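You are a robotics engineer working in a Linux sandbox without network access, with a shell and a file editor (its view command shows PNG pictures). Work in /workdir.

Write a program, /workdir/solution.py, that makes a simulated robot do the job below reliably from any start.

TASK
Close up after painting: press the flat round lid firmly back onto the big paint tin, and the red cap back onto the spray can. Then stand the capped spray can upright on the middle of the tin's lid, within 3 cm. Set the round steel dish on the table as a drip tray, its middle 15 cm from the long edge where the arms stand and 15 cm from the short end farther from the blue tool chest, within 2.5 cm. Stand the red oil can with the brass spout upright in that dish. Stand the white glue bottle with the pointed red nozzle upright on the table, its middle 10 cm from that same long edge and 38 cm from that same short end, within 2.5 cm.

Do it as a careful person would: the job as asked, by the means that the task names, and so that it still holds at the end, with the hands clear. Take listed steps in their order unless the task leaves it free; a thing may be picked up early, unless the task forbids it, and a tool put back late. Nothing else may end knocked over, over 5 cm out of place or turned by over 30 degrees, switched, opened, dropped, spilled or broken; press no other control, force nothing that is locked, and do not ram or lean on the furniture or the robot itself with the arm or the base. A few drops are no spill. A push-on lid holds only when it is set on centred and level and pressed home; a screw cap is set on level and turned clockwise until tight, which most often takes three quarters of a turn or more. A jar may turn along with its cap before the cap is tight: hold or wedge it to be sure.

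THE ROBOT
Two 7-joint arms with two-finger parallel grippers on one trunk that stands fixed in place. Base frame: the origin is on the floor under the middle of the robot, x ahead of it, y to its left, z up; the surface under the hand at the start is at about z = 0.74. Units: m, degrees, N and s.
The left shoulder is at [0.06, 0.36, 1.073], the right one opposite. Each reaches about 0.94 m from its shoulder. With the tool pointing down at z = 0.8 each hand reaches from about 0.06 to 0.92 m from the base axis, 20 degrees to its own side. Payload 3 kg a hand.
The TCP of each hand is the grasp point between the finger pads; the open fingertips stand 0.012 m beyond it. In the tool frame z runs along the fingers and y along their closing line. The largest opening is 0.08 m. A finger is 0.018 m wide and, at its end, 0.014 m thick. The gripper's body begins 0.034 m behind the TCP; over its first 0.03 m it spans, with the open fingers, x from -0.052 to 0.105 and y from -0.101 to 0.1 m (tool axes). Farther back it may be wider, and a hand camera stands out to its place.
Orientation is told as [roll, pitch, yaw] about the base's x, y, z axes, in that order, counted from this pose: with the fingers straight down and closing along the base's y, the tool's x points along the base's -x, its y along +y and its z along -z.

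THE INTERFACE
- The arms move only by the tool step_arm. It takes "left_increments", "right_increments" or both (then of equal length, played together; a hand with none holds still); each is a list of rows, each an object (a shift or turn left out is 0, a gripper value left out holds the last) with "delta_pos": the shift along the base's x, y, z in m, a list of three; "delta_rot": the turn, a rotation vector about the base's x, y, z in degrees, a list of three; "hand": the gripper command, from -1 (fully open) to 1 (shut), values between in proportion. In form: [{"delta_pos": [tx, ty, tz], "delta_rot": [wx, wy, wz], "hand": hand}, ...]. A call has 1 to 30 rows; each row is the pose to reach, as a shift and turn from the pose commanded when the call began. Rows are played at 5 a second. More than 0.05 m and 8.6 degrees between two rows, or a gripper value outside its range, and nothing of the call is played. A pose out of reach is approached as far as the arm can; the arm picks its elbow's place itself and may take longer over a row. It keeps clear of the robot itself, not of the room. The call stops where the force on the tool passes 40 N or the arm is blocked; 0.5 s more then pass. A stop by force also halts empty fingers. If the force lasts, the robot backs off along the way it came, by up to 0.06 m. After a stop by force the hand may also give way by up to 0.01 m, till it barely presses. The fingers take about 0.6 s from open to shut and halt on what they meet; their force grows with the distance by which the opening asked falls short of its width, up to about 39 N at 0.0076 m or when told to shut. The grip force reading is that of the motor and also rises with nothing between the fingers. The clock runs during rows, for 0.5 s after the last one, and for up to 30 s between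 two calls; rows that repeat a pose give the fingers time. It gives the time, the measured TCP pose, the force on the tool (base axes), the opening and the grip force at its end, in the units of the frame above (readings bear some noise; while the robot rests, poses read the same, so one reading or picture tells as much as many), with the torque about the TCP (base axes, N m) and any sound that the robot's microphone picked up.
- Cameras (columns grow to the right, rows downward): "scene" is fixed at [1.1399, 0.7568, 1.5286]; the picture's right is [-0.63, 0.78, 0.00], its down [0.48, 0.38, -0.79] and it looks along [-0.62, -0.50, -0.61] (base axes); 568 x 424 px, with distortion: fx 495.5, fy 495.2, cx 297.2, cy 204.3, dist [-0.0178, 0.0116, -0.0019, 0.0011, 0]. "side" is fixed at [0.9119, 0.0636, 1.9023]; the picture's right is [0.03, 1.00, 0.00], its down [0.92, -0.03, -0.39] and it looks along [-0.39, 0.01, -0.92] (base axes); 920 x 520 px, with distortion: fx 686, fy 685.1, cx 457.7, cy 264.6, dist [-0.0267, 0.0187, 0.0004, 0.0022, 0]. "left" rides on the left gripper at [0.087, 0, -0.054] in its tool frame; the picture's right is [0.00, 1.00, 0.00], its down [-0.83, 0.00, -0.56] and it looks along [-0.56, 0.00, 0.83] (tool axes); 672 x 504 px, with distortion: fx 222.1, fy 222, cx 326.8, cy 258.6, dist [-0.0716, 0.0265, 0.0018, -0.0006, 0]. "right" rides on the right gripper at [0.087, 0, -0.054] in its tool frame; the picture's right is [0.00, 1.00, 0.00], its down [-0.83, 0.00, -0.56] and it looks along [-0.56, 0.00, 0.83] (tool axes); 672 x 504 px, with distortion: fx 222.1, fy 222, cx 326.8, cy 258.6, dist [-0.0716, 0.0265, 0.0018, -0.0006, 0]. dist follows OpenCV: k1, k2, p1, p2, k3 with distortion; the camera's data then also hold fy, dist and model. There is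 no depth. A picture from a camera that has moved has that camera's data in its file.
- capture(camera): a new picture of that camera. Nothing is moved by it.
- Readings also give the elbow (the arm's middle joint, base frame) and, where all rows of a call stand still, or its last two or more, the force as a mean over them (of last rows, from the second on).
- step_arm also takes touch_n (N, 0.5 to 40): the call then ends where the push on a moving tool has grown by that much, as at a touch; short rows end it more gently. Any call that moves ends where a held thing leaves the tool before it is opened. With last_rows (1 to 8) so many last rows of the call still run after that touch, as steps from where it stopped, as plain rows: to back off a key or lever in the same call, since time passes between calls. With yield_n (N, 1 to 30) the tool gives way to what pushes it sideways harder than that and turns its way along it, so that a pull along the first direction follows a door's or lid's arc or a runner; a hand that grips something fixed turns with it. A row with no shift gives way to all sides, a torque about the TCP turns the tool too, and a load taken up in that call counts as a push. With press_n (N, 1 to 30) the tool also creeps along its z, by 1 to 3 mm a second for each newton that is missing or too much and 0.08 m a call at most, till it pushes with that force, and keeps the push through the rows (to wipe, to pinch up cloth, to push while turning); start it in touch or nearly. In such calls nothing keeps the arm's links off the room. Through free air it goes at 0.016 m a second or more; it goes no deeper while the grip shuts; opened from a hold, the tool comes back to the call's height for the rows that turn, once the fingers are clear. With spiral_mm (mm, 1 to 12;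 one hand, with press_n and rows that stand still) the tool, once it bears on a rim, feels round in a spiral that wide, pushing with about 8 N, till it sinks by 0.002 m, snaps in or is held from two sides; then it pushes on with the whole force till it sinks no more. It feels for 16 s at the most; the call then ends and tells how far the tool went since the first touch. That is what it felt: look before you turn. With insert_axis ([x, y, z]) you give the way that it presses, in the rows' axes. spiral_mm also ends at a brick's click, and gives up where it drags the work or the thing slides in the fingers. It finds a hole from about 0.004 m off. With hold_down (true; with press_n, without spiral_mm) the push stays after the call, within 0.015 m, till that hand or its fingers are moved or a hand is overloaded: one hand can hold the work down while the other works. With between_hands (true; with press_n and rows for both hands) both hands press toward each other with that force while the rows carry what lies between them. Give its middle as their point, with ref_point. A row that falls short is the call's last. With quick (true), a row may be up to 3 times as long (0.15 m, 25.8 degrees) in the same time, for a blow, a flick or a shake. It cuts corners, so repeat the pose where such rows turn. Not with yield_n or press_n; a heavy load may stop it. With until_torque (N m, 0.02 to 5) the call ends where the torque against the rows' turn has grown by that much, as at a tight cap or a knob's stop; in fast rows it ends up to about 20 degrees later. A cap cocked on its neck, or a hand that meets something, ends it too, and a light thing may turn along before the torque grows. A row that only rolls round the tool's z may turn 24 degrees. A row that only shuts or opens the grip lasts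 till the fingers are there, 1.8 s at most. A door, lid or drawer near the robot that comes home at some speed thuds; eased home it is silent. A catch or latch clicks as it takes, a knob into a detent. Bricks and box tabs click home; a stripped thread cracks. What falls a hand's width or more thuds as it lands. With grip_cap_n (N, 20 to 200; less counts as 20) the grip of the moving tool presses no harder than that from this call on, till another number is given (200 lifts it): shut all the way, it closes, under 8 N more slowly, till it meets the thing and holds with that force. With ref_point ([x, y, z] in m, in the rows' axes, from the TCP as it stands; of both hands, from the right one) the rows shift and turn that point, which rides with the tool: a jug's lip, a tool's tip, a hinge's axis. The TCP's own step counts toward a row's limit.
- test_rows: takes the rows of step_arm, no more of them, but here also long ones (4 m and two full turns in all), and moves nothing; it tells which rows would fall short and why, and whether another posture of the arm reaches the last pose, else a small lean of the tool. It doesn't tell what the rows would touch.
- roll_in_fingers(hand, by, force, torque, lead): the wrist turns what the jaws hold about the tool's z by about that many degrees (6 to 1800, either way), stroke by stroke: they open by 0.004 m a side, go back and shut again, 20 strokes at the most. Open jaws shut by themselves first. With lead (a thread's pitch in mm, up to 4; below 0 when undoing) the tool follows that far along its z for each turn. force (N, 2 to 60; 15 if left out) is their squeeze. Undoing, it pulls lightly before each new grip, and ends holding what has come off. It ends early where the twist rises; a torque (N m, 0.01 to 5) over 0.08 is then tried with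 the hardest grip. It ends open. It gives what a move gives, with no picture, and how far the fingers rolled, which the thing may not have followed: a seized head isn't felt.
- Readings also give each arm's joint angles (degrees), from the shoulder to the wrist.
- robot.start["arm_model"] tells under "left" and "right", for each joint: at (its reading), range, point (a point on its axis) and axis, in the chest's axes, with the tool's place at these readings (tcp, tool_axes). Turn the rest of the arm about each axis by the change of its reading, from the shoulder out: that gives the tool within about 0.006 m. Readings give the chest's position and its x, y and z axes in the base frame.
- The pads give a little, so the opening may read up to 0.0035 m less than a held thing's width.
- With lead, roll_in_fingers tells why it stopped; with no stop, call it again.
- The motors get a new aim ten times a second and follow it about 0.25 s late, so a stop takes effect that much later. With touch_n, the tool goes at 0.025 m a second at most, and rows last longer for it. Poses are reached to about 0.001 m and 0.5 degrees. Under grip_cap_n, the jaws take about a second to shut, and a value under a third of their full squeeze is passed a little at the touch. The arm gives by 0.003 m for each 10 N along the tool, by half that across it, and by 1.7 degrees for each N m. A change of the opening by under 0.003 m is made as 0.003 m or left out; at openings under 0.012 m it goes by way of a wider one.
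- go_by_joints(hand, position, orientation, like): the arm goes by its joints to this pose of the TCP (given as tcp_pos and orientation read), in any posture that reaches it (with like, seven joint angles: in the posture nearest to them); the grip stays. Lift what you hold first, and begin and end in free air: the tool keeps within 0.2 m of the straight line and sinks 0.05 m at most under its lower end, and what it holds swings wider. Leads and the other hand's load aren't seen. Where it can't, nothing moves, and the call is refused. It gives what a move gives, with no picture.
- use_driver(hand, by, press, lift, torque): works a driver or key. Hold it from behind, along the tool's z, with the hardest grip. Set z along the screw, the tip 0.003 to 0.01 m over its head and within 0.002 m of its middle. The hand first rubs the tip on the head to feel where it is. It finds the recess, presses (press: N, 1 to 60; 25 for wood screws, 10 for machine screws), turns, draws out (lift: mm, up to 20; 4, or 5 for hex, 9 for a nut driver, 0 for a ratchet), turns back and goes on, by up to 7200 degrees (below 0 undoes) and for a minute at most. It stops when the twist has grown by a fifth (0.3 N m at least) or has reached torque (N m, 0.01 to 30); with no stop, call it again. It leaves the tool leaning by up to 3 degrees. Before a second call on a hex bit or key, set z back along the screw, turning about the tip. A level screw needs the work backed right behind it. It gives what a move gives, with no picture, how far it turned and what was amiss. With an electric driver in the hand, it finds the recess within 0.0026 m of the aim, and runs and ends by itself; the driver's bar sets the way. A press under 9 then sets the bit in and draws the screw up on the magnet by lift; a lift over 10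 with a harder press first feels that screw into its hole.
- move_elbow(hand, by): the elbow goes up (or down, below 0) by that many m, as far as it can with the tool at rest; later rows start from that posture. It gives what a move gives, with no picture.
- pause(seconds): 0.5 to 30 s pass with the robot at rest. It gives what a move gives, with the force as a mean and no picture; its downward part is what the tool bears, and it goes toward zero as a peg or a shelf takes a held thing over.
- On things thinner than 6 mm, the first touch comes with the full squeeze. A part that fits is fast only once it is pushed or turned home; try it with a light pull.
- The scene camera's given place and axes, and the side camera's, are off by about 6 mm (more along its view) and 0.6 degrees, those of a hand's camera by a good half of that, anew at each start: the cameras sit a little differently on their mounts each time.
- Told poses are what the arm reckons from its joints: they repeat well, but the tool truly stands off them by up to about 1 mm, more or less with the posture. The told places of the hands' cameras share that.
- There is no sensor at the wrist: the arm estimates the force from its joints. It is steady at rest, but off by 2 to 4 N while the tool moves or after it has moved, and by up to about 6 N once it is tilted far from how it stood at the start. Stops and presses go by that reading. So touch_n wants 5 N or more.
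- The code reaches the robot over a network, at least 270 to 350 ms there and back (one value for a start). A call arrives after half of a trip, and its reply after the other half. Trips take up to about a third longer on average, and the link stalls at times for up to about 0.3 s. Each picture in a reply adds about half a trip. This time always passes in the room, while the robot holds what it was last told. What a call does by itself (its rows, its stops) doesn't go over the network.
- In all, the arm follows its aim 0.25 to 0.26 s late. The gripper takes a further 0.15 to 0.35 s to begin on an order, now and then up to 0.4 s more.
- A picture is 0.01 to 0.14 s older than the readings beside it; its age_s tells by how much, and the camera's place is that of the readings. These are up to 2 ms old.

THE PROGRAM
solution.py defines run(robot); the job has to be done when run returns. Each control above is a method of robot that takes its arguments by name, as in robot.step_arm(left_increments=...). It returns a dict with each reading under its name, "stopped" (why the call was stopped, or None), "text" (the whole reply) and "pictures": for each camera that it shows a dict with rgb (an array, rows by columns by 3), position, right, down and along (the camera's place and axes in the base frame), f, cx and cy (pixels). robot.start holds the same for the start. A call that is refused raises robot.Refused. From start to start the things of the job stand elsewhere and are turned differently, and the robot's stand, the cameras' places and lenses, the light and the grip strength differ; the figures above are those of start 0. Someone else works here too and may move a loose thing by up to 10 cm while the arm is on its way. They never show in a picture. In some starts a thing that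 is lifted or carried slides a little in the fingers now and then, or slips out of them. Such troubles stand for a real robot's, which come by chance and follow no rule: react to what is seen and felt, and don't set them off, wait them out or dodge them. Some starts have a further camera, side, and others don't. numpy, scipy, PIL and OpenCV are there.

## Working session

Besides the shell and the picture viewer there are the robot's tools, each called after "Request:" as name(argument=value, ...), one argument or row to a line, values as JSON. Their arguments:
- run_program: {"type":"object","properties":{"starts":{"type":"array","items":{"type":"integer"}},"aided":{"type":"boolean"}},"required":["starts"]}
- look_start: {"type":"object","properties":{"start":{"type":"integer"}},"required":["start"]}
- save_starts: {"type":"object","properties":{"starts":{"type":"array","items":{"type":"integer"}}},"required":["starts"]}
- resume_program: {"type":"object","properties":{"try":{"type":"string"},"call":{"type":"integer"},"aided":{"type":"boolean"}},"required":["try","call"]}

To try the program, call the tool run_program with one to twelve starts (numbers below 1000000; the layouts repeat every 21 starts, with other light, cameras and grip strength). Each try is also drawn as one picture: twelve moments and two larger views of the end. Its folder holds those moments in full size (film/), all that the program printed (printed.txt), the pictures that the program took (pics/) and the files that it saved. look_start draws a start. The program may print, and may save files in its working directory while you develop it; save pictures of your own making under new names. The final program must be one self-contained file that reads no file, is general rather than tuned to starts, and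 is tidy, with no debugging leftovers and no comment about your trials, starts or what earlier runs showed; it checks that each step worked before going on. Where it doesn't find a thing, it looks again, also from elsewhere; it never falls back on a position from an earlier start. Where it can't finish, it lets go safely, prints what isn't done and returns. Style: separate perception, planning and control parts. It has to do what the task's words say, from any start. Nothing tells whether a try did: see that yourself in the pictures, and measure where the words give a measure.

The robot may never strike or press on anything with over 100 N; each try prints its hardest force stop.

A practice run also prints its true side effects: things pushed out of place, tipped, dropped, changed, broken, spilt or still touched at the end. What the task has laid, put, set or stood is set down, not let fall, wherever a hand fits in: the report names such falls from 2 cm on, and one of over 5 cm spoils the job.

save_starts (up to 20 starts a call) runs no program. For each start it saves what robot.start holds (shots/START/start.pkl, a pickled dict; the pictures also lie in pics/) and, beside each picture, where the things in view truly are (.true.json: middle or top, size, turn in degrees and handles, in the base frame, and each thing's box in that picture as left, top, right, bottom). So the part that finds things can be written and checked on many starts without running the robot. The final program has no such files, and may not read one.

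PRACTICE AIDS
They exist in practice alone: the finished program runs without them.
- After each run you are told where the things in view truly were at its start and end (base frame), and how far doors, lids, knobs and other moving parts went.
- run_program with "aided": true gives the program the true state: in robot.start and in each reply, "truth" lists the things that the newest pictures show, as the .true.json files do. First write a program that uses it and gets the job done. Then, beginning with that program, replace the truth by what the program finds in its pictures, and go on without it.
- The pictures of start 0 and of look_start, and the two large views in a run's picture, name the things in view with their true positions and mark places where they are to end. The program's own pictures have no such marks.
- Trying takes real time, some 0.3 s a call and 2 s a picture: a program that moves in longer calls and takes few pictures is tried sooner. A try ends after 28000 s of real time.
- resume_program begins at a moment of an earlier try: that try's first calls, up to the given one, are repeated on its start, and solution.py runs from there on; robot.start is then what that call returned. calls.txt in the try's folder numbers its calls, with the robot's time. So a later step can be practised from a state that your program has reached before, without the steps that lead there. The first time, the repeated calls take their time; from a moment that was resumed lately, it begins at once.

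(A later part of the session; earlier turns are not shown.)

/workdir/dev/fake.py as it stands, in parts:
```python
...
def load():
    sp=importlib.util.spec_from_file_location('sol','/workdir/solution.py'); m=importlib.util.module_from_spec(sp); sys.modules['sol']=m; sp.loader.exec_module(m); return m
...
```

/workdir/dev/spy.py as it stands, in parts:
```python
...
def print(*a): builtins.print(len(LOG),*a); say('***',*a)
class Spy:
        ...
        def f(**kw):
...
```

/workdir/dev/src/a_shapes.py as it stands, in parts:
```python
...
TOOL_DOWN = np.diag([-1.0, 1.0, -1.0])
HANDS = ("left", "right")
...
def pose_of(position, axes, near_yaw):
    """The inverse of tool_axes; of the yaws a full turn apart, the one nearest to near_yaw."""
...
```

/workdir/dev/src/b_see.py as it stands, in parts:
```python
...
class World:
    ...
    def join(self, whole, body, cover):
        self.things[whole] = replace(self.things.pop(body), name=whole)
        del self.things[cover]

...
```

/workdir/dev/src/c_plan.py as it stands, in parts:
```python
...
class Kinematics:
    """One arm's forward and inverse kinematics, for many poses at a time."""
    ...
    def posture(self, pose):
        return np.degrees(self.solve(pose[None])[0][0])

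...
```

```bash
cd /workdir/dev; cat post2.py; cat > j6.py <<'E'
import sys,glob,pickle,numpy as np,os
exec(''.join(open(f'/workdir/dev/src/{f}').read() for f in sorted(os.listdir('/workdir/dev/src')) if f.endswith('.py')))
np.set_printoptions(precision=0,suppress=True,linewidth=200)
for d in sorted(glob.glob('/workdir/runs/'+sys.argv[1])):
    if not os.path.exists(d+'/log.pkl'): continue
    L=pickle.load(open(d+'/log.pkl','rb')); K={h:Kinematics(L['start'],h) for h in HANDS}
    seen={}
    for e in L['log']:
        r=e['rep']
        if e['name']!='step_arm': continue
        for h in HANDS:
            if h+'_increments' not in e['kw']: continue
            j=np.array(r[h+'_joint angles'])
            if j[5]<float(sys.argv[2]):
                turn=Rotation.from_euler('xyz',r[h+'_orientation'],degrees=True).as_matrix()
                p=pose_of(np.array(r[h+'_tcp_pos']),turn@TOOL_DOWN,e['aim'][h][5])
                key=(h,e['tag'].split('/')[0],e['load'].get(h,[''])[0])
                if key not in seen or j[5]<seen[key][1][5]: seen[key]=(e['n'],j,K[h].posture(p))
    for k,v in seen.items():
        if k[2] or k[1] not in('leave',): print(d.split('/')[-1],k,v[0],v[1],v[2])
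E
python3 j6.py '024*' 10; python3 j6.py '016*' 10; python3 post2.py 024_start13 left | tail -22
```

```text
import sys,pickle,glob,numpy as np
src=''.join(open(f).read() for f in sorted(glob.glob('/workdir/dev/src/*.py'))); exec(src)
np.set_printoptions(precision=2,suppress=True,linewidth=200)
d=glob.glob(f'/workdir/runs/{sys.argv[1]}')[0]; h=sys.argv[2]
P=pickle.load(open(d+'/log.pkl','rb')); L=P['log']; K=Kinematics(P['start'],h); last=None
for e,nx in zip(L,L[1:]):
    if e['name']=='capture' or h+'_joint angles' not in e['rep']: continue
    J=np.array(e['rep'][h+'_joint angles'])
    if last is not None and np.abs(J-last).max()<18: continue
    last=J; N=np.degrees(K.solve(nx['aim'][h][None])[0][0])
    print(e['n'],e['tag'][-26:],np.round(nx['aim'][h],2),J.round().astype(int),'nom',N[:3].round().astype(int),'elb z %.2f'%e['rep'][h+'_elbow'][2])
024_start10 ('left', 'cap_can', '') 71 [  7.  28.   3. 139. -28.   1.  22.] [ 15.  28.   0. 141.   0.  -1.  -0.]
024_start10 ('left', 'bring', 'glue') 143 [-39.  52.  61. 131. -69.   8.  -4.] [ -12.   26.   50.  131.   68.    7. -112.]
024_start11 ('left', 'close_tin', '') 20 [ -6.  24.   3. 147.  -8.   9.   5.] [ -1.  24.  -0. 147.  -0.   9.  -1.]
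024_start11 ('left', 'bring', '') 150 [ -1.  46.   8.  92. -56.   9.  56.] [ 19.  45. -12.  97.  -7.   2.  21.]
024_start11 ('left', 'bring', 'glue') 156 [-18.  37.  46. 132. -69.  -6.  11.] [ -14.   33.   62.  134.   64.   -7. -105.]
024_start12 ('left', 'bring', '') 147 [ 28.  38. -10. 108. -32.  -4.  40.] [ 33.  38. -11. 110.  -6.  -5.  17.]
024_start12 ('left', 'bring', 'glue') 153 [ 82.  34. -43. 124. -37.  -4.  73.] [ 83.  34. -43. 125. -31.  -4.  68.]
024_start13 ('left', 'close_tin', '') 20 [ -6.  24.   3. 147.  -9.   9.   6.] [ -1.  24.  -0. 147.  -0.   9.  -1.]
024_start13 ('left', 'bring', 'glue') 149 [   8.   29.   20.  115. -122.  -23.   76.] [  11.   16.   35.  132.   80.   11. -110.]
024_start13 ('left', 'inspect', '') 157 [ -84.    6.   93.  129. -157.  -33.  118.] [ 29. -23. -10. 160.  29.  22. -58.]
024_start13 ('left', 'give_up', '') 161 [-104.    7.  110.  131. -159.  -33.  119.] [ 26. -26. -10. 162.  26.  22. -57.]
024_start14 ('left', 'close_tin', '') 20 [ -6.  24.   4. 147.  -9.   9.   5.] [ -1.  24.  -0. 147.   0.   9.  -1.]
024_start14 ('right', 'bring', '') 142 [ 20.  43.  14. 100.  21.   2. -38.] [ 17.  43.  17. 101.  10.   1. -29.]
024_start14 ('right', 'bring', 'glue') 148 [-30.  33.  65. 145.  18.  -7. -69.] [  -4.   19.   46.  136.   86.    8. -122.]
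024_start15 ('left', 'close_tin', '') 22 [  5.  18.  -2. 163. -15.  -1.  18.] [  8.  18.  -1. 164.  -0.  -1.   8.]
024_start15 ('right', 'bring', '') 146 [ 26.  41.  20. 104.  27.   1. -50.] [ 22.  42.  23. 105.  13.  -0. -39.]
024_start8 ('left', 'cap_can', '') 70 [-17.  32.  23. 137. -41.   6.  -3.] [  1.  28.  13. 140.   7.   3. -40.]
024_start8 ('left', 'bring', '') 150 [ 14.  38.  -1. 110. -16.  -5.  15.] [ 16.  38.  -1. 110.  -1.  -6.   1.]
024_start8 ('left', 'bring', 'glue') 156 [-31.  42.  56. 135. -38.  -1. -27.] [ -12.   27.   50.  131.   64.    6. -109.]
024_start9 ('left', 'cap_can', '') 81 [ -4.  32.  18. 135. -31.   5.  -5.] [  9.  29.  10. 137.   6.   3. -33.]
024_start9 ('left', 'bring', '') 150 [ 17.  38.  -2. 109. -18.  -5.  19.] [ 20.  38.  -3. 110.  -1.  -5.   5.]
024_start9 ('left', 'bring', 'glue') 155 [ 84.  32. -44. 134.  -8. -11.  44.] [ 85.  33. -49. 132. -32. -11.  67.]
016_start40 ('left', 'bring', '') 109 [ 47.  24. -11. 121. -52.   0.  60.] [ 61.  25. -22. 125. -20.  -4.  34.]
016_start40 ('left', 'bring', 'glue') 176 [ 75.  35. -39. 126. -12.  -9.  45.] [ 74.  35. -41. 125. -24.  -8.  56.]
016_start41 ('left', 'cap_can', '') 119 [  8.  30.   8. 137. -20.   2.   5.] [ 16.  29.   4. 138.   2.   2. -13.]
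016_start42 ('left', 'close_tin', '') 22 [ -6.  24.   3. 147.  -9.   9.   5.] [ -1.  24.  -0. 147.  -0.   9.  -1.]
016_start42 ('right', 'bring', 'glue') 222 [-30.  33.  59. 145. -13.  -7. -43.] [  -4.   19.   45.  136.   83.    8. -120.]
016_start42 ('right', 'recover', '') 205 [ 31.  43.  13.  94.  -1.   6. -14.] [ 34.  42.  10.  94.   8.   6. -20.]
016_start43 ('left', 'bring', '') 97 [ 17.   9.  17. 142. -33.   7.  35.] [ 43.   8.  -7. 143. -18.   5.  24.]
016_start44 ('left', 'bring', 'glue') 164 [-37.  50.  59. 130. -71.   5.  -2.] [ -16.   29.   55.  131.   66.    3. -112.]
016_start45 ('left', 'bring', '') 169 [ -6.  39.  24. 111.  22.  -3. -45.] [ -8.  39.  24. 111.  13.  -4. -37.]
016_start45 ('left', 'bring', 'glue') 176 [-27.  37.  60. 137.  12.  -3. -68.] [ -13.   28.   52.  131.   65.    5. -109.]
016_start46 ('right', 'bring', 'glue') 178 [ -9.  32.  51. 129.  44.   0. -88.] [ -7.  31.  49. 128.  50.   1. -92.]
016_start47 ('left', 'close_tin', '') 22 [ -3.  24.   1. 148.  -3.   9.   1.] [ -1.  24.   0. 147.   0.   9.  -1.]
016_start47 ('right', 'bring', '') 168 [ 13.  39.  21. 109.  16.  -3. -37.] [ 12.  39.  21. 110.  12.  -3. -33.]
016_start47 ('right', 'bring', 'glue') 175 [-30.  33.  63. 146.   7.  -7. -60.] [  -3.   19.   45.  136.   84.    9. -121.]
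016_start48 ('left', 'close_tin', '') 24 [ -5.  24.   2. 147.  -6.   9.   4.] [ -1.  24.   0. 147.   0.   9.  -1.]
016_start48 ('left', 'bring', 'glue') 164 [-16.  35.  46. 137. -46.  -9.  -9.] [ -15.   34.   62.  134.   62.   -7. -104.]
016_start49 ('left', 'bring', '') 168 [  9.  40.   3. 103. -45.  -1.  41.] [ 19.  40.  -3. 107.  -1.  -4.   4.]
016_start49 ('left', 'bring', 'glue') 175 [ 56.  30. -26. 116. -77.   1.  99.] [ 73.  35. -40. 125. -24.  -8.  56.]
016_start50 ('left', 'cap_can', '') 79 [ -8.  30.  17. 139. -18.   3. -21.] [  1.  28.  13. 140.   7.   2. -41.]
016_start50 ('right', 'bring', 'glue') 191 [-12.  34.  53. 130.  40.  -1. -86.] [ -9.  32.  51. 128.  50.   1. -94.]
016_start51 ('left', 'cap_can', '') 75 [  3.  30.  14. 137. -10.   3. -21.] [  9.  29.  11. 137.   6.   3. -34.]
016_start51 ('left', 'bring', '') 155 [ 15.  39.  -3. 106. -43.  -5.  42.] [ 21.  38.  -4. 110.  -2.  -7.   5.]
016_start51 ('left', 'bring', 'glue') 162 [ 87.  36. -54. 129. -50. -12.  85.] [ 87.  35. -52. 132. -32. -12.  68.]
13 survey [  0.47   0.63   1.1    0.     0.   -35.32] [-24 -11  -9 126  -2  65 -67] nom [-33 -11   0] elb z 1.40
14 survey [0.43 0.76 1.14 0.   0.   0.  ] [-32  -3 -16 112   0  71 -47] nom [-47  -3   0] elb z 1.39
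16 /drag_lid/reach_for/travel [  0.49   0.34   0.84   0.     0.   -15.  ] [ -7   7   9 151  -4  22 -10] nom [3 7 0] elb z 1.38
21 close_tin/drag_lid [ 0.41  0.67  0.75  0.1  -0.1   0.  ] [-49  28   5 140 -11  13 -33] nom [-41  27   0] elb z 1.31
26 close_tin/drag_lid/travel [ 0.44  0.57  0.76  0.    0.   30.  ] [-32  22   2 147  -6  10   6] nom [-29  22   0] elb z 1.33
38 close_tin/pinch_lid/travel [  0.31   0.67   0.74 -90.     0.    55.9 ] [-90  54  10 121  60  86 -82] nom [-139   78   47] elb z 1.20
43 close_tin/carry_lid/travel [  0.65   0.47   0.93 -90.     0.    30.  ] [-61  41  34 113  74  74 -56] nom [-86  63  64] elb z 1.26
51 /seat_lid/reach_for/travel [0.62 0.39 1.19 0.   0.   0.  ] [-32  -1  28 102   0  79  -3] nom [-3 -1  0] elb z 1.39
53 /seat_lid/reach_for/travel [0.7  0.4  0.99 0.   0.   0.  ] [-26  22  25 103 -11  57   4] nom [-3 20  0] elb z 1.34
72 ring/pick/reach_for/travel [ 0.58  0.15  1.19  0.    0.   15.  ] [-12  -1  34 101   1  79  37] nom [22 -1  0] elb z 1.39
74 ring/pick/reach_for/travel [  0.5    0.18   0.85   0.   -12.    15.  ] [ -5  12  24 146 -40  17  71] nom [ 32  11 -11] elb z 1.37
78 cap_can/bring/pick [  0.5    0.18   0.77   0.   -12.    15.  ] [  4  26  11 139 -65  11  92] nom [ 41  26 -18] elb z 1.32
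80 cap_can/bring/travel [  0.6    0.14   0.99  -0.39 -11.6  -14.96] [ -6   7  28 127  -7  35  13] nom [23  6  0] elb z 1.38
84 cap_can/bring [  0.59   0.14   0.92  -0.86 -21.4  -14.67] [ -1  13  21 135 -25  12  28] nom [25 12 -3] elb z 1.36
89 ring/pick/reach_for/travel [  0.6    0.14   1.     0.     0.   -15.  ] [ -4  12  27 117  -6  53  11] nom [22 10  0] elb z 1.37
95 bring/travel [  0.7    0.4    1.12  -0.1    0.1  -15.  ] [-19  16  18  92  -5  74 -15] nom [-3 15  0] elb z 1.36
104 pick/reach_for/travel/park [0.43 0.76 1.14 0.   0.   0.  ] [-41  -3  -6 112   0  71 -48] nom [-47  -3   0] elb z 1.39
138 ring/pick/reach_for/travel [ 0.61  0.26  1.19  0.    0.   45.  ] [-18  -1  28 102   0  79  55] nom [10 -1  0] elb z 1.39
140 ring/pick/reach_for/travel [  0.8    0.23   0.96  -0.   -38.    45.  ] [  4  37  15  89 -58  50  96] nom [ 33  37 -22] elb z 1.28
146 bring/travel [  0.48  -0.02   0.91   0.25 -38.   -75.08] [   7   29   21  115 -122  -22   76] nom [10 16 35] elb z 1.31
155 inspect/park [  0.47   0.19   1.01   0.37 -27.9  -54.5 ] [ -71    7   83  128 -157  -33  119] nom [ 32 -22 -11] elb z 1.39
159 inspect/park [  0.46   0.22   1.01   1.29 -27.6  -51.56] [ -95    7  103  130 -159  -32  120] nom [ 28 -25 -10] elb z 1.39
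```

```bash
cd /workdir/dev; cat src/a_shapes.py; sed -n 1,250p src/b_see.py
```

```text
"""Close up after painting.

The file has five parts: the shapes of the things, perception, planning, control, and the job
that ties them together. Lengths are in metres and angles in degrees, in the robot's base frame.

A tool pose is six numbers: x, y, z, a lean (rotation vector about x and y) away from pointing
straight down, and a yaw that follows the lean. A thing that is carried with a constant lean
therefore stays upright.
"""
import contextlib
import functools
import itertools
from dataclasses import dataclass, field, replace

import cv2
import numpy as np
from scipy import ndimage
from scipy.optimize import least_squares
from scipy.spatial.transform import Rotation

# ======================================================================================
# Shapes
# ======================================================================================

TABLE_Z = 0.74
UP = np.array([0.0, 0.0, 1.0])
TOOL_DOWN = np.diag([-1.0, 1.0, -1.0])
HANDS = ("left", "right")
FINGERTIP = 0.012
FULL_GAP = 0.08

TIN_RADIUS, TIN_HEIGHT = 0.074, 0.157
LID_RADIUS, LID_HEIGHT = 0.0735, 0.0035
CAP_RADIUS, CAP_HEIGHT = 0.033, 0.051
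CAN_RADIUS, CAN_SHOULDER = 0.033, 0.148
DISH_RADIUS, DISH_HEIGHT, DISH_FLOOR = 0.075, 0.042, 0.014

# Each thing as a stack of drums on its axis: (radius, from height, to height).
DRUMS = {
    "tin": [(TIN_RADIUS, 0.0, TIN_HEIGHT)],
    "lid": [(LID_RADIUS, 0.0, LID_HEIGHT)],
    "closed tin": [(TIN_RADIUS, 0.0, TIN_HEIGHT + LID_HEIGHT)],
    "cap": [(CAP_RADIUS, 0.0, CAP_HEIGHT)],
    "can": [(CAN_RADIUS, 0.0, 0.155), (0.017, 0.155, 0.179)],
    "capped can": [(CAN_RADIUS, 0.0, CAN_SHOULDER + CAP_HEIGHT)],
    "dish": [(DISH_RADIUS, 0.0, DISH_HEIGHT)],
    "oil": [(0.039, 0.0, 0.075), (0.03, 0.075, 0.09), (0.02, 0.09, 0.113)],
    "glue": [(0.033, 0.0, 0.11), (0.024, 0.11, 0.125), (0.0145, 0.125, 0.15), (0.006, 0.15, 0.175)],
}
# The oil can's thin parts, as (distance toward the spout's tip, height).
SPOUT = np.array([(0, 0.13), (0.006, 0.143), (0.019, 0.159), (0.04, 0.174), (0.075, 0.183), (0.115, 0.182)])
HANDLE = np.array([(-0.019, 0.104), (-0.055, 0.1), (-0.063, 0.088), (-0.063, 0.028), (-0.039, 0.016)])
LEVER = np.array([(0, 0.122), (-0.03, 0.128), (-0.062, 0.115)])
# What the task puts on what: the support, the height of the seat on it, and the seat's radius.
SEATS = {
    "lid": ("tin", TIN_HEIGHT - 0.001, 0.07),
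    "cap": ("can", CAN_SHOULDER, 0.01),
    "capped can": ("closed tin", TIN_HEIGHT + LID_HEIGHT, 0.07),
    "oil": ("dish", DISH_FLOOR, 0.03),
}


class Trouble(Exception):
    """A step did not go as planned; the message says what was seen or felt."""


def unit(vector):
    return vector / np.maximum(np.linalg.norm(vector, axis=-1, keepdims=True), 1e-12)


def heading(degrees):
    """The level unit vector at this angle from the base's x."""
    angle = np.radians(degrees)
    return np.stack([np.cos(angle), np.sin(angle), np.zeros_like(angle)], axis=-1)


def bearing(vector):
    return np.degrees(np.arctan2(vector[..., 1], vector[..., 0]))


def level_distance(a, b):
    return np.linalg.norm(a[..., :2] - b[..., :2], axis=-1)


def turned(rotation_vector):
    return Rotation.from_rotvec(rotation_vector, degrees=True).as_matrix()


def all_round(step):
    """Turns about z, step degrees apart, all the way round."""
    return turned(np.outer(np.arange(0, 360, step), UP))


def tool_axes(pose):
    """The tool's axes, as columns, for one pose or for rows of poses."""
    angles = np.asarray(pose, float)[..., 3:]
    return turned(angles * UP) @ turned(angles * (1 - UP)) @ TOOL_DOWN


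def pose_of(position, axes, near_yaw):
    """The inverse of tool_axes; of the yaws a full turn apart, the one nearest to near_yaw."""
    turn = Rotation.from_matrix(axes @ TOOL_DOWN)
    _, _, z, w = turn.as_quat()
    yaw = near_yaw + (2 * np.degrees(np.arctan2(z, w)) - near_yaw + 180) % 360 - 180
    lean = (Rotation.from_euler("z", -yaw, degrees=True) * turn).as_rotvec(degrees=True)
    return np.r_[position, lean[:2], yaw]


def shifted(pose, shift):
    return pose + np.r_[shift, 0.0, 0.0, 0.0]


def swung(pose, pivot, rotation_vector):
    turn = turned(rotation_vector)
    return pose_of(pivot + turn @ (pose[:3] - pivot), turn @ tool_axes(pose), pose[5])


def at_height(place, z):
    place = np.array(place, float)
    place[..., 2] = z
    return place


def radius_of(name):
    return DRUMS[name][0][0]


@dataclass(frozen=True, eq=False)
class Thing:
    """Where a thing is: the middle of its foot, and its axes (x toward a spout, z along its axis)."""
    name: str
    foot: np.ndarray
    axes: np.ndarray = field(default_factory=lambda: np.eye(3))

    @property
    def axis(self):
        return self.axes[:, 2]

    @property
    def tilt(self):
        return float(np.degrees(np.arccos(np.clip(self.axes[2, 2], -1, 1))))

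    @property
    def righting(self):
        """The rotation vector that stands the thing upright."""
        return unit(np.cross(self.axis, UP)) * self.tilt

    def point(self, ahead, height):
        return self.foot + np.multiply.outer(ahead, self.axes[:, 0]) + np.multiply.outer(height, self.axis)

    def rods(self):
        """The thing as cylinders: (one end, the other end, radius)."""
        rods = [(self.point(0, low), self.point(0, high), radius) for radius, low, high in DRUMS[self.name]]
        if self.name == "oil":
            for line, radius in ((SPOUT, 0.005), (HANDLE, 0.007), (LEVER, 0.007)):
                ends = self.point(*line.T)
                rods += [(a, b, radius) for a, b in zip(ends, ends[1:])]
        return rods

    def relative_to(self, pose):
        """The thing in the frame of a tool at this pose."""
        axes = tool_axes(pose)
        return Thing(self.name, (self.foot - pose[:3]) @ axes, axes.T @ self.axes)

    def carried_to(self, pose):
        """The inverse of relative_to."""
        axes = tool_axes(pose)
        return Thing(self.name, pose[:3] + axes @ self.foot, axes @ self.axes)


@dataclass(frozen=True, eq=False)
class Table:
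    """The corner that the task measures from, and the ways in from the long edge and the short end."""
    corner: np.ndarray
    inward: np.ndarray
    along: np.ndarray

    def place(self, from_edge, from_end):
        return self.corner + np.multiply.outer(from_edge, self.inward) + np.multiply.outer(from_end, self.along)

    def measure(self, points):
        return (points - self.corner) @ self.inward, (points - self.corner) @ self.along


# ======================================================================================
# Perception
# ======================================================================================

TINTS = ("red", "sage", "green", "brass")

# What each thing looks like: profiles turned about its axis, from the foot up and round the top.
# A row is (radius, height, colour of the band up to the next row), in mm. Colours outside TINTS
# say only where there is an edge. Each profile comes with the share to which it is flattened.
TIN_WALL = [(73.5, 3, "label"), (73.5, 125, "?"), (73.5, 139, "green"), (73.7, 151.5, "steel"), (74.3, 155.5, "steel")]
CAN_WALL = [(0, 4, "steel"), (32, 4, "label"), (32, 120, "?"), (32, 131, "red"), (32, 144.5, "steel")]
PROFILES = {
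    "tin": [(1, TIN_WALL + [(67.7, 155, "steel"), (68, 134, "sage"), (0, 134, "")])],
    "lid": [(1, [(72.5, 1, "steel"), (71.5, 3, "steel"), (64, 2.5, "face"), (22.5, 2, "sage"), (0, 2, "")])],
    "closed tin": [(1, TIN_WALL + [(71.5, 160.5, "steel"), (64, 160, "face"), (22.5, 159.5, "sage"), (0, 159.5, "")])],
    "cap": [(1, [(0, 0, "red"), (32.3, 0, "red"), (32, 47.5, "red"), (29.2, 51, "red"), (0, 51, "")])],
    "can": [(1, CAN_WALL + [(31.7, 147, "steel"), (23, 161, "steel"), (15, 166, "steel"), (7.5, 166, "steel"),
                            (7.5, 178.5, "steel"), (0, 178.5, "")])],
    "capped can": [(1, CAN_WALL[:4] + [(32.3, 148, "red"), (32, 195.5, "red"), (29.2, 199, "red"), (0, 199, "")])],
    "dish": [(1, [(62.5, 6, "steel"), (73.5, 38, "steel"), (75, 41, "steel"), (71.7, 41, "steel"),
                  (63, 11, "floor"), (0, 11, "")])],
    "oil": [(1, [(0, 1, "red"), (38.3, 1, "red"), (38.3, 68, "red"), (19, 98, "brass"), (20, 99, "brass"),
                 (19.5, 110, "brass"), (8.5, 114, "brass"), (8, 130, "")])],
    "glue": [(0.64, [(33.3, 2.5, "white"), (33.5, 13, "label"), (33.7, 84, "white"), (34, 95, "white"), (17.5, 125, "?"), (14, 130, "")]),
             (1, [(14.3, 133, "red"), (14, 148.5, "red"), (7, 150, "red"), (3, 175, "")])],
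}
SPOUT_RADIUS = 0.004
TINT_AXES = np.array([(2, -1, -1), (-5, 9, -4), (-4, 7, -3), (2, 1, -3)])
TINT_WEIGHT = {"tin": 1, "lid": 6, "closed tin": 4, "cap": 1, "can": 3, "capped can": 2, "dish": 1, "oil": 1, "glue": 4}
# The least likeness that counts as seeing a thing.
FAIR_LIKENESS = {"tin": 0.36, "lid": 0.45, "closed tin": 0.28, "cap": 0.55, "can": 0.33, "capped can": 0.42,
                 "dish": 0.42, "oil": 0.35, "glue": 0.33}

MAP_LOW, MAP_HIGH, MAP_STEP = np.array([0.1, -1.7]), np.array([1.7, 1.7]), 0.004
REACH = 1.0

# How far a fit may shift (x, y, z) and turn (radians about x, y, z) what it fits.
STANDING = (0.02, 0.02, 1e-6, 1e-6, 1e-6, 0.3)
LOOSE = (0.002, 0.002, 0.002, 0.02, 0.02, 0.02)
MOUNT_PLAY = np.array([0.003, 0.003, 0.004, 0.006, 0.006, 0.006])


def ramp(value, low, high):
    return np.clip((value - low) / (high - low), 0, 1)


def sample(image, pixels):
    """The image's values at these (column, row) places, interpolated."""
    flat = pixels.reshape(-1, 2).astype(np.float32)
    padded = np.resize(flat, (len(flat) // 1024 + 1, 1024, 2))
    values = cv2.remap(image, padded, None, cv2.INTER_LINEAR, borderMode=cv2.BORDER_REPLICATE)
    return values.reshape(-1, *image.shape[2:])[:len(flat)].reshape(pixels.shape[:-1] + image.shape[2:])


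def white_of(rgb):
    """The colour of the lit table: the lightest and coolest of the smooth, nearly grey areas."""
    small = cv2.resize(rgb, None, fx=0.25, fy=0.25, interpolation=cv2.INTER_AREA).astype(np.float32)
    level = small.max(2)
    rough = cv2.morphologyEx(level, cv2.MORPH_GRADIENT, np.ones((3, 3)))
    plain = (rough < 0.1 * level + 4) & (level < 252) & (small.min(2) > 0.8 * level)
    greys = small[plain] if plain.any() else small.reshape(-1, 3)
    coolness = greys[:, 2] - 0.5 * greys[:, 0]
    return np.median(greys[coolness >= np.percentile(coolness, 80)], axis=0)


@dataclass(eq=False)
class Camera:
    """What is learnt about a camera: its whites, and its shift and turn (radians) on its mount."""
    whites: list = field(default_factory=list)
    offset: np.ndarray = field(default_factory=lambda: np.zeros(6))


class View:
    """One picture: its geometry, its colours, the directions of its edges and what the robot hides."""

    def __init__(self, picture, camera, on_hand, robot_balls):
        self.camera, self.on_hand = camera, on_hand
        self.told_eye = np.array(picture["position"])
        self.told_axes = Rotation.from_matrix([picture[key] for key in ("right", "down", "along")]).as_matrix()
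        self.focal = np.array([picture["f"], picture.get("fy", picture["f"])])
        self.centre = np.array([picture["cx"], picture["cy"]])
        self.distortion = picture.get("dist", [0.0] * 5)
        camera.whites.append(white_of(picture["rgb"]))
        self.colours = cv2.GaussianBlur(picture["rgb"] / np.median(camera.whites, axis=0), (0, 0), 0.7)
        self.colours = self.colours.astype(np.float32)
        self.tints = self.find_tints()
        self.grain = self.find_grain()
        self.clear = self.find_clear(robot_balls)

    def find_tints(self):
        red, green, blue = cv2.split(cv2.GaussianBlur(self.colours, (0, 0), 0.7))
        level = np.maximum(np.maximum(red, green), blue) + 0.05
        warm, yellow = (red - green) / level, (green - blue) / level
        return np.dstack([
            ramp(warm, 0.2, 0.45) * ramp(yellow, 0.2, 0.1),
            ramp(warm, -0.02, -0.07) * ramp(yellow, 0.03, 0.08) * ramp(warm, -0.28, -0.18) * ramp(level, 0.25, 0.4),
            ramp(warm, -0.05, -0.15) * ramp(yellow, 0.05, 0.15),
            ramp(yellow, 0.15, 0.24) * ramp(warm, 0.05, 0.12) * ramp(warm, 0.42, 0.3)])

    def find_grain(self):
        """The edges' direction as a doubled angle, with a length near 1 on a clean edge."""
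        across, down = (cv2.Sobel(self.colours, cv2.CV_32F, *order, scale=1 / 8) for order in ((1, 0), (0, 1)))
        xx, xy, yy = (cv2.GaussianBlur((a * b).sum(2), (0, 0), 1.5)
                      for a, b in ((across, across), (across, down), (down, down)))
        return np.dstack([xx - yy, 2 * xy]) / (xx + yy + 1e-3)[..., None]

    def find_clear(self, robot_balls):
        """How far each pixel sees before it meets the robot."""
        clear = np.zeros(self.colours.shape[:2], np.float32)
        clear[3:-3, 3:-3] = 10
        if self.on_hand:
            clear[int(self.centre[1] + 0.74 * self.focal[1]):] = 0
        pixels, depths = self.project(robot_balls[:, :3])
        ranges, robot = np.linalg.norm(robot_balls[:, :3] - self.eye, axis=1), clear.copy()
        for ball in np.argsort(-ranges):
            if depths[ball] > 1.5 * robot_balls[ball, 3] and pixels[ball, 0] > -1e3:
                radius = self.focal[0] * robot_balls[ball, 3] * ranges[ball] / depths[ball] ** 2
                cv2.circle(robot, tuple(map(int, pixels[ball])), int(radius) + 4, ranges[ball], cv2.FILLED)
        return np.minimum(clear, robot)

    @property
    def eye(self):
        return self.told_eye + self.camera.offset[:3] @ self.told_axes

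    def project(self, points):
        """Pixels and depths; what lies behind the camera or far outside its view lands far off."""
        axes = Rotation.from_rotvec(-self.camera.offset[3:]).as_matrix() @ self.told_axes
        local = (points - self.eye) @ axes.T
        depth = np.maximum(local[..., 2], 1e-3)
        x, y = local[..., 0] / depth, local[..., 1] / depth
        k1, k2, p1, p2, k3 = self.distortion
        r2 = x * x + y * y
        scale = 1 + r2 * (k1 + r2 * (k2 + r2 * k3)) + 2 * (p1 * y + p2 * x)
        pixels = np.stack([x * scale + p2 * r2, y * scale + p1 * r2], axis=-1) * self.focal + self.centre
        pixels[r2 > 5] = -1e4
        return pixels, depth

    def sees(self, points, pixels):
        return sample(self.clear, pixels) > np.linalg.norm(points - self.eye, axis=-1)

    def trace(self, points, tangents):
        """For points on edges: pixels, the edges' outward normals, pixels per metre, and which are in view."""
        pixels, depth = self.project(points)
        run = unit(self.project(points + 1e-3 * tangents)[0] - pixels)
        return pixels, run[..., ::-1] * [-1, 1], self.focal[0] / depth, self.sees(points, pixels)

    def edge_evidence(self, pixels, normals, reach, tints):
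        """From -1 to 1: how much these look like edges, with the given tint (-1: any) on the inner side."""
        step = normals * reach[..., None]
        change = sample(self.tints, pixels - step) - sample(self.tints, pixels + step)
        tinted = np.take_along_axis(change, np.maximum(tints, 0)[..., None], axis=-1)[..., 0]
        grain, x, y = sample(self.grain, pixels), normals[..., 0], normals[..., 1]
        return np.where(tints >= 0, tinted, grain[..., 0] * (x * x - y * y) + grain[..., 1] * 2 * x * y)


def band_edges(rows, index, eyes, spacing):
    """The two sides and the two rims of one band of a profile: (points, tangents, seen) for each."""
    def facing(band, rays):
        (r0, z0), (r1, z1) = rows[band][:2], rows[band + 1][:2]
        return (z1 - z0) * ((eyes * rays).sum(-1) - r0) > (r1 - r0) * (eyes[..., 2] - z0)

    (r0, z0, colour), (r1, z1, _) = rows[index:index + 2]
    if z1 - z0 > 0.004:
        count = int(np.ceil(np.hypot(r1 - r0, z1 - z0) / spacing))
        shares = ((np.arange(count) + 0.5) / count)[:, None]
        cosine = (r0 + (r1 - r0) / (z1 - z0) * (eyes[..., 2] - z0)) / (np.hypot(eyes[..., 0], eyes[..., 1]) + 1e-9)
        for side in (1, -1):
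            rays = heading(bearing(eyes) + side * np.degrees(np.arccos(np.clip(cosine, -1, 1))))
            slope = (r1 - r0) * rays + (z1 - z0) * UP
            yield r0 * rays + z0 * UP + shares * slope, side * unit(slope), np.abs(cosine) < 0.95
    for radius, z, neighbour, side in ((r0, z0, index - 1, 1), (r1, z1, index + 1, -1)):
        if radius > 0.005:
            count = max(6, int(2 * np.pi * radius / spacing))
            rays = heading(np.arange(count) * 360 / count)[None]
            seen = facing(index, rays)
            if 0 <= neighbour < len(rows) - 1:
                other = rows[neighbour][2]
                if other == colour or "?" in (colour, other) or (colour not in TINTS and (other in TINTS or side < 0)):
                    seen &= ~facing(neighbour, rays)
            yield radius * rays + z * UP, side * np.cross(UP, rays), seen


def outline(name, eyes, spacing):
    """A thing's edges in its own frame, seen from each of the eyes: points, tangents, tints and which show."""
    pieces = []
    eyes = eyes[:, None]
    for flatness, profile in PROFILES[name]:
        rows, squash = [(r / 1000, z / 1000, colour) for r, z, colour in profile], np.array([1, flatness, 1])
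        rim_radius, rim_height, _ = max(reversed(rows), key=lambda row: row[1])
        for index, (_, z, colour) in enumerate(rows[:-1]):
            for points, tangents, seen in band_edges(rows, index, eyes / squash, spacing):
                if max(row[1] for row in rows[:index + 1]) == rim_height:
                    share = (rim_height - points[..., 2:]) / np.maximum(eyes[..., 2:] - points[..., 2:], 1e-6)
                    seen = seen & (level_distance(points, share * (points - eyes)) < rim_radius + 0.001 + (share[..., 0] == 0))
                pieces.append((points * squash, tangents * squash, colour, seen))
    if name == "oil":
        line = spread_line(np.c_[SPOUT[:, 0], 0 * SPOUT[:, 0], SPOUT[:, 1]], spacing)
        middles, runs = (line[1:] + line[:-1]) / 2, unit(np.diff(line, axis=0))
        aside = unit(np.cross(runs, eyes - middles))
        pieces += [(middles + side * SPOUT_RADIUS * aside, side * runs, "brass", True) for side in (1, -1)]
    columns = [[], [], [], []]
    for points, tangents, colour, seen in pieces:
        shape = (len(eyes), points.shape[-2])
        tint = TINTS.index(colour) if colour in TINTS else -1
        for column, value, tail in zip(columns, (points, tangents, tint, seen), ((3,), (3,), (), ())):
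            column.append(np.broadcast_to(value, shape + tail))
    return [np.concatenate(column, axis=1) for column in columns]


def spread_line(line, spacing):
    lengths = np.r_[0, np.cumsum(np.linalg.norm(np.diff(line, axis=0), axis=1))]
    stations = np.linspace(0, lengths[-1], 2 + int(lengths[-1] / spacing))
    return np.stack([np.interp(stations, lengths, column) for column in line.T], axis=1)


def hidden(points, eye, things):
    """Which of the points lie behind one of the things, seen from the eye."""
    rays, ranges = unit(points - eye), np.linalg.norm(points - eye, axis=1)
    behind = np.zeros(len(points), bool)
    for a, b, radius in (rod for thing in things for rod in thing.rods()):
        middle, axis, half = (a + b) / 2 - eye, unit(b - a), np.linalg.norm(b - a) / 2
        near = np.flatnonzero((rays @ middle) ** 2 > middle @ middle - half ** 2 - radius ** 2)
        rise, height = rays[near] @ axis + 1e-9, middle @ axis
        slant = np.maximum(1 - rise ** 2, 1e-9)
        closest = (rays[near] @ middle - rise * height) / slant
        chord = np.sqrt(np.maximum(closest ** 2 - (middle @ middle - height ** 2 - radius ** 2) / slant, 0))
        enters = np.maximum(closest - chord, height / rise - half / np.abs(rise))
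        leaves = np.minimum(closest + chord, height / rise + half / np.abs(rise))
        behind[near] |= np.maximum(enters, 0) < np.minimum(leaves, ranges[near] - 0.002)
    return behind


def likeness(views, name, feet, axes, others=(), spacing=0.03, reach=0.005):
    """For each pose of a thing: how well the views show it there (0 to 1), and how many whole outlines' worth they see."""
    total, sight = np.zeros((2, len(feet)))
    for view in views:
        points, tangents, tints, seen = outline(name, np.einsum("hi,hij->hj", view.eye - feet, axes), spacing)
        pose = np.nonzero(seen)[0]
        points, tangents = ((part @ axes.transpose(0, 2, 1))[seen] for part in (points, tangents))
        pixels, normals, scale, in_view = view.trace(points + feet[pose], tangents)
        if others:
            in_view &= ~hidden(points + feet[pose], view.eye, others)
        evidence = view.edge_evidence(pixels, normals, np.maximum(reach * scale, 2), tints[seen])
        weights = np.where(tints[seen] >= 0, TINT_WEIGHT[name], 1)
        weights = in_view * weights / np.bincount(pose, weights, len(feet))[pose]
        total += np.bincount(pose, weights * evidence, len(feet))
        sight += np.bincount(pose, weights, len(feet))
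    return total / (0.85 * sight + 0.15 * len(views)), sight
```

```bash
cd /workdir/dev; sed -n 251,570p src/b_see.py; cat ed.py; python3 slides.py '024*'
```

```text
@dataclass(frozen=True, eq=False)
class Edges:
    """Edges found in a view: the thing's own points, the pixels they were seen at, normals and weights."""
    view: View
    name: str
    points: np.ndarray
    pixels: np.ndarray
    normals: np.ndarray
    weights: np.ndarray


def find_edges(view, thing, others, slack):
    """Slide the thing's outline over the picture by up to slack, then snap each point to its edge."""
    points, tangents, tints, seen = (part[0] for part in outline(thing.name, ((view.eye - thing.foot) @ thing.axes)[None], 0.004))
    placed = thing.foot + points @ thing.axes.T
    pixels, normals, scale, in_view = view.trace(placed, tangents @ thing.axes.T)
    seen = seen & in_view
    if seen.any():
        seen[seen] = ~hidden(placed[seen], view.eye, others)
    if seen.sum() < 12:
        return None
    points, pixels, normals, tints = points[seen], pixels[seen], normals[seen], tints[seen]
    doubt, scale = np.hypot(0.8, 0.0007 * scale[seen]), np.median(scale[seen])
    slide, snap = int(2 * slack * scale), int(2 * max(2.0, (0.001 + 0.3 * slack) * scale))
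    middle = slide + snap + 4
    lines = pixels[:, None] + normals[:, None] * np.arange(-middle, middle + 1)[:, None] / 2
    strength = edge_strength(view, lines, tints)
    shifts = np.mgrid[-slide:slide + 1, -slide:slide + 1].reshape(2, -1).T[::1 + 2 * (slide > 12)]
    shifts = shifts[np.linalg.norm(shifts, axis=1) <= slide]
    stations = middle + np.rint(normals @ shifts.T).astype(int)
    support = np.take_along_axis(ndimage.gaussian_filter1d(strength, snap / 2, axis=1), stations, axis=1).sum(0)
    away = (np.arange(2 * middle + 1) - stations[:, np.argmax(support), None]) / snap
    peaks = np.where((strength >= ndimage.maximum_filter1d(strength, 3, axis=1)) & (np.abs(away) <= 1), strength, 0)
    best, rank = np.argmax(peaks * (1 - 0.5 * away ** 2), axis=1), np.arange(len(points))
    before, weights, after = strength[rank, best - 1], peaks[rank, best], strength[rank, best + 1]
    fine = np.clip(0.5 * (after - before) / np.maximum(2 * weights - before - after, 1e-6), -0.5, 0.5)
    return Edges(view, thing.name, points, pixels + normals * (best + fine - middle)[:, None] / 2, normals / doubt[:, None],
                 weights * np.where(tints >= 0, TINT_WEIGHT[thing.name], 1))


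def edge_strength(view, lines, tints):
    """Along lines of half-pixel steps that run outward across edges: how much each step is that edge."""
    def slope(values, blur):
        return ndimage.gaussian_filter1d(values, blur, axis=1, order=1, mode="nearest")

    colours = sample(view.colours, lines)
    contrast = np.tanh(np.linalg.norm(slope(colours, 1), axis=2) / 0.03)
    tint = sample(view.tints, lines)[np.arange(len(lines)), :, np.maximum(tints, 0)]
    chroma = np.einsum("ksc,kc->ks", colours, TINT_AXES[np.maximum(tints, 0)])
    fading = np.tanh(-slope(chroma, 1.5) / 0.2) * ramp(-slope(tint, 4), 0.01, 0.05)
    return np.where(tints[:, None] >= 0, 2 * np.maximum(fading, 0), 0.5 * contrast)


def adjust(found, things, freedoms, cameras=()):
    """Move the things, and the cameras on their mounts, so that the outlines meet the edges found."""
    columns = {key: slice(6 * rank, 6 * rank + 6) for rank, key in enumerate((*freedoms, *cameras))}
    rates, misses, weights = [], [], []
    for edges in found:
        view, thing = edges.view, things[edges.name]
        arms = edges.points @ thing.axes.T
        pixels = view.project(thing.foot + arms + 1e-4 * np.eye(4, 3, -1)[:, None])[0]
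        pull = ((pixels[1:] - pixels[0]) * edges.normals).sum(2).T / 1e-4
        rate = np.zeros((len(arms), 6 * len(columns)))
        if edges.name in columns:
            rate[:, columns[edges.name]] = np.hstack([pull, np.cross(arms, pull)])
        if view.camera in columns:
            swing = np.cross(thing.foot + arms - view.eye, pull)
            rate[:, columns[view.camera]] = -np.hstack([pull @ view.told_axes.T, swing @ view.told_axes.T])
        rates.append(rate)
        misses.append(((edges.pixels - pixels[0]) * edges.normals).sum(1))
        weights.append(edges.weights * 40 / (40 + edges.weights.sum()))
    rates, misses, weights = np.vstack(rates), np.concatenate(misses), np.concatenate(weights)
    stiffness = np.concatenate([*freedoms.values(), *(MOUNT_PLAY for _ in cameras)]) ** -2.0
    bias = np.concatenate([np.zeros(6 * len(freedoms)), *(camera.offset for camera in cameras)])
    change = np.zeros(len(bias))
    for tolerance in (4, 2, 1, 0.7, 0.7):
        weighted = rates.T * weights / (1 + ((misses - rates @ change) / tolerance) ** 2)
        change = np.linalg.solve(weighted @ rates + np.diag(stiffness), weighted @ misses - stiffness * bias)
    for camera in cameras:
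        camera.offset = camera.offset + change[columns[camera]]
    for name in freedoms:
        shift, turn = change[columns[name]].reshape(2, 3)
        things[name] = Thing(name, things[name].foot + shift, turned(np.degrees(turn)) @ things[name].axes)


def fit(views, things, freedoms, cameras=()):
    """Fit the things named in freedoms to the views; changes things in place."""
    for slack in (0.008, 0.004, 0.002, 0.001):
        found = [find_edges(view, things[name], [thing for thing in things.values() if thing.name != name],
                            slack * (1 if view.on_hand or not cameras else 3))
                 for view in views for name in freedoms]
        found = [edges for edges in found if edges is not None]
        if found:
            adjust(found, things, freedoms, cameras)


def lattice(low, high, step):
    """Places on the table's plane, as rows by columns."""
    xs, ys = (np.arange(low[axis], high[axis] + step / 2, step) for axis in (0, 1))
    return np.stack(np.meshgrid(xs, ys, TABLE_Z, indexing="ij"), axis=-1)[:, :, 0]


def places_around(middle, radius, step):
    return at_height(lattice(middle - radius, middle + radius, step).reshape(-1, 3), middle[2])


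def best_matches(views, name, feet, stances, others=()):
    """Of the poses (feet with their axes), those that the views show best: in that order, and well apart."""
    scores = np.concatenate([likeness(views, name, feet[first:first + 1000], stances[first:first + 1000], others)[0]
                             for first in range(0, len(feet), 1000)])
    while np.isfinite(scores.max()):
        best = np.argmax(scores)
        yield Thing(name, feet[best], stances[best])
        scores[np.linalg.norm(feet - feet[best], axis=1) < 0.02] = -np.inf


def pairings(feet, stances):
    return np.repeat(feet, len(stances), axis=0), np.tile(stances, (len(feet), 1, 1))


def search(views, name, feet, stances, others=()):
    """The best matches of any foot with any stance; a thing that is not round is then also turned about its axis."""
    for thing in best_matches(views, name, *pairings(feet, stances), others) if len(feet) else ():
        if name in ("oil", "glue"):
            turns = pairings(places_around(thing.foot, 0.004, 0.004), thing.axes @ all_round(4))
            thing = next(best_matches(views, name, *turns, others))
        yield thing


def mosaic(views, measure, things=()):
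    """A measure of the colours, laid out over the table's plane and averaged over the views that see each place."""
    places = lattice(MAP_LOW, MAP_HIGH, MAP_STEP)
    total, count = np.zeros((2, *places.shape[:2]))
    for view in views:
        pixels = view.project(places)[0]
        seen = view.sees(places, pixels)
        seen[seen] = ~hidden(places[seen], view.eye, things)
        colours = sample(view.colours, pixels)
        level = colours.max(2)
        total += seen * measure(colours / (level[..., None] + 0.05), level)
        count += seen
    return total / np.maximum(count, 1)


def find_table(views):
    """The table's near long edge and its short end away from the blue tool chest, or None."""
    places = lattice(MAP_LOW, MAP_HIGH, MAP_STEP).reshape(-1, 3)
    bare = mosaic(views, lambda hue, level: ramp(level * hue.min(2), 0.2, 0.9))
    blue = mosaic(views, lambda hue, level: ramp(hue[..., 2] - hue[..., 1], 0.2, 0.3) * ramp(level, 0.7, 0.55))
    blue = ndimage.gaussian_filter(blue, 0.04 / MAP_STEP)
    slope = np.stack([ndimage.gaussian_filter(bare, 1, order).ravel() for order in ((1, 0), (0, 1))], axis=1)
    steep = np.linalg.norm(slope, axis=1) > 0.03

    def border(way):
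        """The line across this way where the bare table begins: the length seen of it, and how far out it lies."""
        rise, stations = np.histogram(places[steep] @ way, 4000, (-2, 2), weights=slope[steep] @ way[:2] * MAP_STEP)
        rise = ndimage.gaussian_filter1d(rise, 4) * 15
        return rise.max(), stations[np.argmax(rise)] + 0.0005

    inward = max(heading(np.arange(-20, 20, 0.1)), key=border)
    ends = [(along, *border(along)) for along in (np.cross(UP, inward), np.cross(inward, UP))]
    along, end_seen, end = max(ends, key=lambda option: places[np.argmax(blue)] @ option[0] - option[2])
    edge_seen, edge = border(inward)
    if edge_seen < 0.4 or end_seen < 0.15 or blue.max() < 0.05:
        return None
    return Table(edge * inward + end * along + TABLE_Z * UP, inward, along)


def find_clutter(views, table, things):
    """A map of the distance to whatever else lies on the table: what is darker or more coloured than a shadow."""
    places = lattice(MAP_LOW, MAP_HIGH, MAP_STEP)
    marked = mosaic(views, lambda hue, level: (level < 0.3) | (np.ptp(hue, axis=2) > 0.35), things) > 0.45
    marked &= np.minimum(*table.measure(places)) > 0.01
    for thing in things:
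        marked &= level_distance(places, thing.foot) > radius_of(thing.name) + 0.012
    return (ndimage.distance_transform_edt(~marked) * MAP_STEP - 0.004).astype(np.float32)


class World:
    """What is known about the table and the things on it."""

    def __init__(self):
        self.things, self.table, self.clutter = {}, None, None
        self.lost = {}

    def thing(self, name):
        if name not in self.things:
            raise Trouble(f"there is no {name} in sight")
        return self.things[name]

    def others(self, name):
        return [thing for thing in self.things.values() if thing.name != name]

    def believe(self, thing):
        self.things[thing.name] = thing
        self.lost.pop(thing.name, None)

    def lose(self, name):
        """Forget where a thing is, but note where it was last."""
        self.lost[name] = self.things.pop(name).foot

    def join(self, whole, body, cover):
        self.things[whole] = replace(self.things.pop(body), name=whole)
        del self.things[cover]

    def seat(self, name):
        """Where the foot of this thing belongs on its support."""
        support, height, _ = SEATS[name]
        return self.thing(support).point(0, height)

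    def clutter_distance(self, points):
        return sample(self.clutter, (points[..., 1::-1] - MAP_LOW[::-1]) / MAP_STEP)

    def discover(self, views):
        """Find the table and the things, and tune the cameras by them. Returns whether all were found."""
        self.things.clear()
        self.table = find_table(views)
        if self.table is None:
            return False
        middle = self.table.place(0.3, 0.5)
        for name in ("lid", "tin", "oil", "can", "glue", "cap", "dish"):
            self.things[name] = next(search(views, name, self.standing_places(name, middle, 0.75, 0.008), [np.eye(3)]))
        fit(views, self.things, dict.fromkeys(self.things, STANDING), list(dict.fromkeys(view.camera for view in views)))
        self.lost = {name: middle for name, thing in self.things.items() if self.rate(views, thing)[0] < 1}
        for name in self.lost:
            del self.things[name]
        self.table = find_table(views) or self.table
        self.clutter = find_clutter(views, self.table, self.things.values())
        return not self.lost

    def table_places(self, middle, radius, step):
        places = at_height(places_around(middle, radius, step), TABLE_Z)
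        return places[(np.minimum(*self.table.measure(places)) > 0) & (places[:, 0] < REACH)]

    def standing_places(self, name, middle, radius, step):
        """Where near middle a thing could stand: on a free part of the table, or on its support."""
        feet = self.table_places(middle, radius, step)
        for other in self.others(name):
            apart = level_distance(feet, other.foot)
            support, height, seat_radius = SEATS.get(name, (None, 0, 0))
            seated = (apart < seat_radius) & (other.name == support)
            feet[seated, 2] = other.foot[2] + height
            if other.foot[2] < TABLE_Z + 0.005:
                feet = feet[seated | (apart > radius_of(name) + radius_of(other.name) - 0.02)]
        return feet

    def note_standing(self, thing):
        """Believe that a thing just let go has settled upright on what is under it."""
        foot = next(iter(self.standing_places(thing.name, thing.foot, 0, 1)), thing.foot)
        self.things[thing.name] = Thing(thing.name, foot, turned(thing.righting) @ thing.axes)

    def rate(self, views, thing):
        """How well the views show the thing (1 or more: it is there), and how much of it they see."""
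        score, sight = likeness(views, thing.name, thing.foot[None], thing.axes[None], self.others(thing.name), 0.008, 0.004)
        return score[0] / FAIR_LIKENESS[thing.name], sight[0]

    def refined(self, views, guess, freedom=None):
        """The guess fitted to the views, and its rating."""
        things = {**self.things, guess.name: guess}
        fit(views, things, {guess.name: freedom or (STANDING if guess.tilt < 1 else LOOSE)})
        return things[guess.name], self.rate(views, things[guess.name])[0]

    def adopt(self, options):
        """Believe the best rated of the options, if it is good enough; the first one has the benefit of the doubt."""
        thing, rating = max(options, key=lambda option: option[1] + 0.15 * (option is options[0]))
        if rating >= 1:
            self.believe(thing)
        return rating >= 1

    def candidates(self, views, name, feet, stances):
        """The few likeliest of these poses, each refined and rated."""
        guesses = search(views, name, feet, stances, self.others(name))
        return [self.refined(views, guess) for guess in itertools.islice(guesses, 3)]

    def standing_near(self, views, name, middle, radius):
        return self.candidates(views, name, self.standing_places(name, middle, radius, 0.006), [np.eye(3)])

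    def refresh(self, views, focus, held=None):
        """Measure the things in focus anew, and follow any other that has been moved. Returns those in focus not seen."""
        unseen = []
        for name in sorted(self.things.keys() - {held}, key=lambda name: (name not in focus, name)):
            thing = self.things[name]
            rating, sight = self.rate(views, thing)
            if name in focus or (rating < 1 and sight > 0.6):
                stay = self.refined(views, thing) if name in focus else (thing, rating)
                if not self.adopt([stay, *self.standing_near(views, name, thing.foot, 0.14)]) and name in focus:
                    unseen.append(name)
        return unseen

    def refresh_held(self, views, name, pose):
        """Measure how a thing has swung and slid in the fingers of the tool at this pose. Returns whether it was seen."""
        thing = self.things[name]
        swings = turned(np.outer(np.arange(-60, 61, 4), tool_axes(pose)[:, 1]))
        slides = np.array([down * UP + ahead * unit(np.cross(UP, tool_axes(pose)[:, 1]))
                           for down in np.arange(-0.036, 0.01, 0.004) for ahead in np.arange(-0.016, 0.017, 0.004)])
        feet = (pose[:3] + swings @ (thing.foot - pose[:3]) + slides[:, None]).reshape(-1, 3)
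        guesses = best_matches(views, name, feet, np.tile(swings, (len(slides), 1, 1)), self.others(name))
        return self.adopt([self.refined(views, guess, LOOSE) for guess in (thing, *itertools.islice(guesses, 2))])

    def fallen_near(self, views, name, middle, radius):
        """Candidates that lie on the table or sit askew on their support."""
        feet = self.table_places(middle, radius, 0.01) + radius_of(name) * PROFILES[name][0][0] * UP
        options = self.candidates(views, name, feet, all_round(10) @ turned([90, 0, 0]))
        if name in ("cap", "oil") and SEATS[name][0] in self.things:
            for tilt in (12, 24, 38):
                feet = places_around(self.seat(name), 0.06, 0.006) + radius_of(name) * np.sin(np.radians(tilt)) * UP
                options += self.candidates(views, name, feet, all_round(30) @ turned([tilt, 0, 0]))
        return options

    def seek(self, views, name, radius):
        """Look for a lost thing around where it was last, standing or fallen. Returns whether it was found."""
        options = self.standing_near(views, name, self.lost[name], radius)
        if name not in ("tin", "closed tin", "lid", "dish"):
            options += self.fallen_near(views, name, self.lost[name], radius)
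        return self.adopt(options)


class F:
    def __init__(s,n):
        import glob; s.p=glob.glob(f'/workdir/dev/src/{n}_*.py')[0]; s.s=open(s.p).read()
    def __enter__(s): return s
    def __exit__(s,t,*a):
        if t is None: open(s.p,'w').write(s.s)
    def sub(s,a,b,many=False):
        assert a in s.s,a
        assert many or s.s.count(a)==1,('twice',a)
        s.s=s.s.replace(a,b)
    def cut(s,a,b,new):
        i=s.s.index(a); j=s.s.index(b,i+1) if b else len(s.s); s.s=s.s[:i]+new+s.s[j:]
024_start8 72 cap [  0.   0. -17.] t5 0.0655 0.0654 0
9
```

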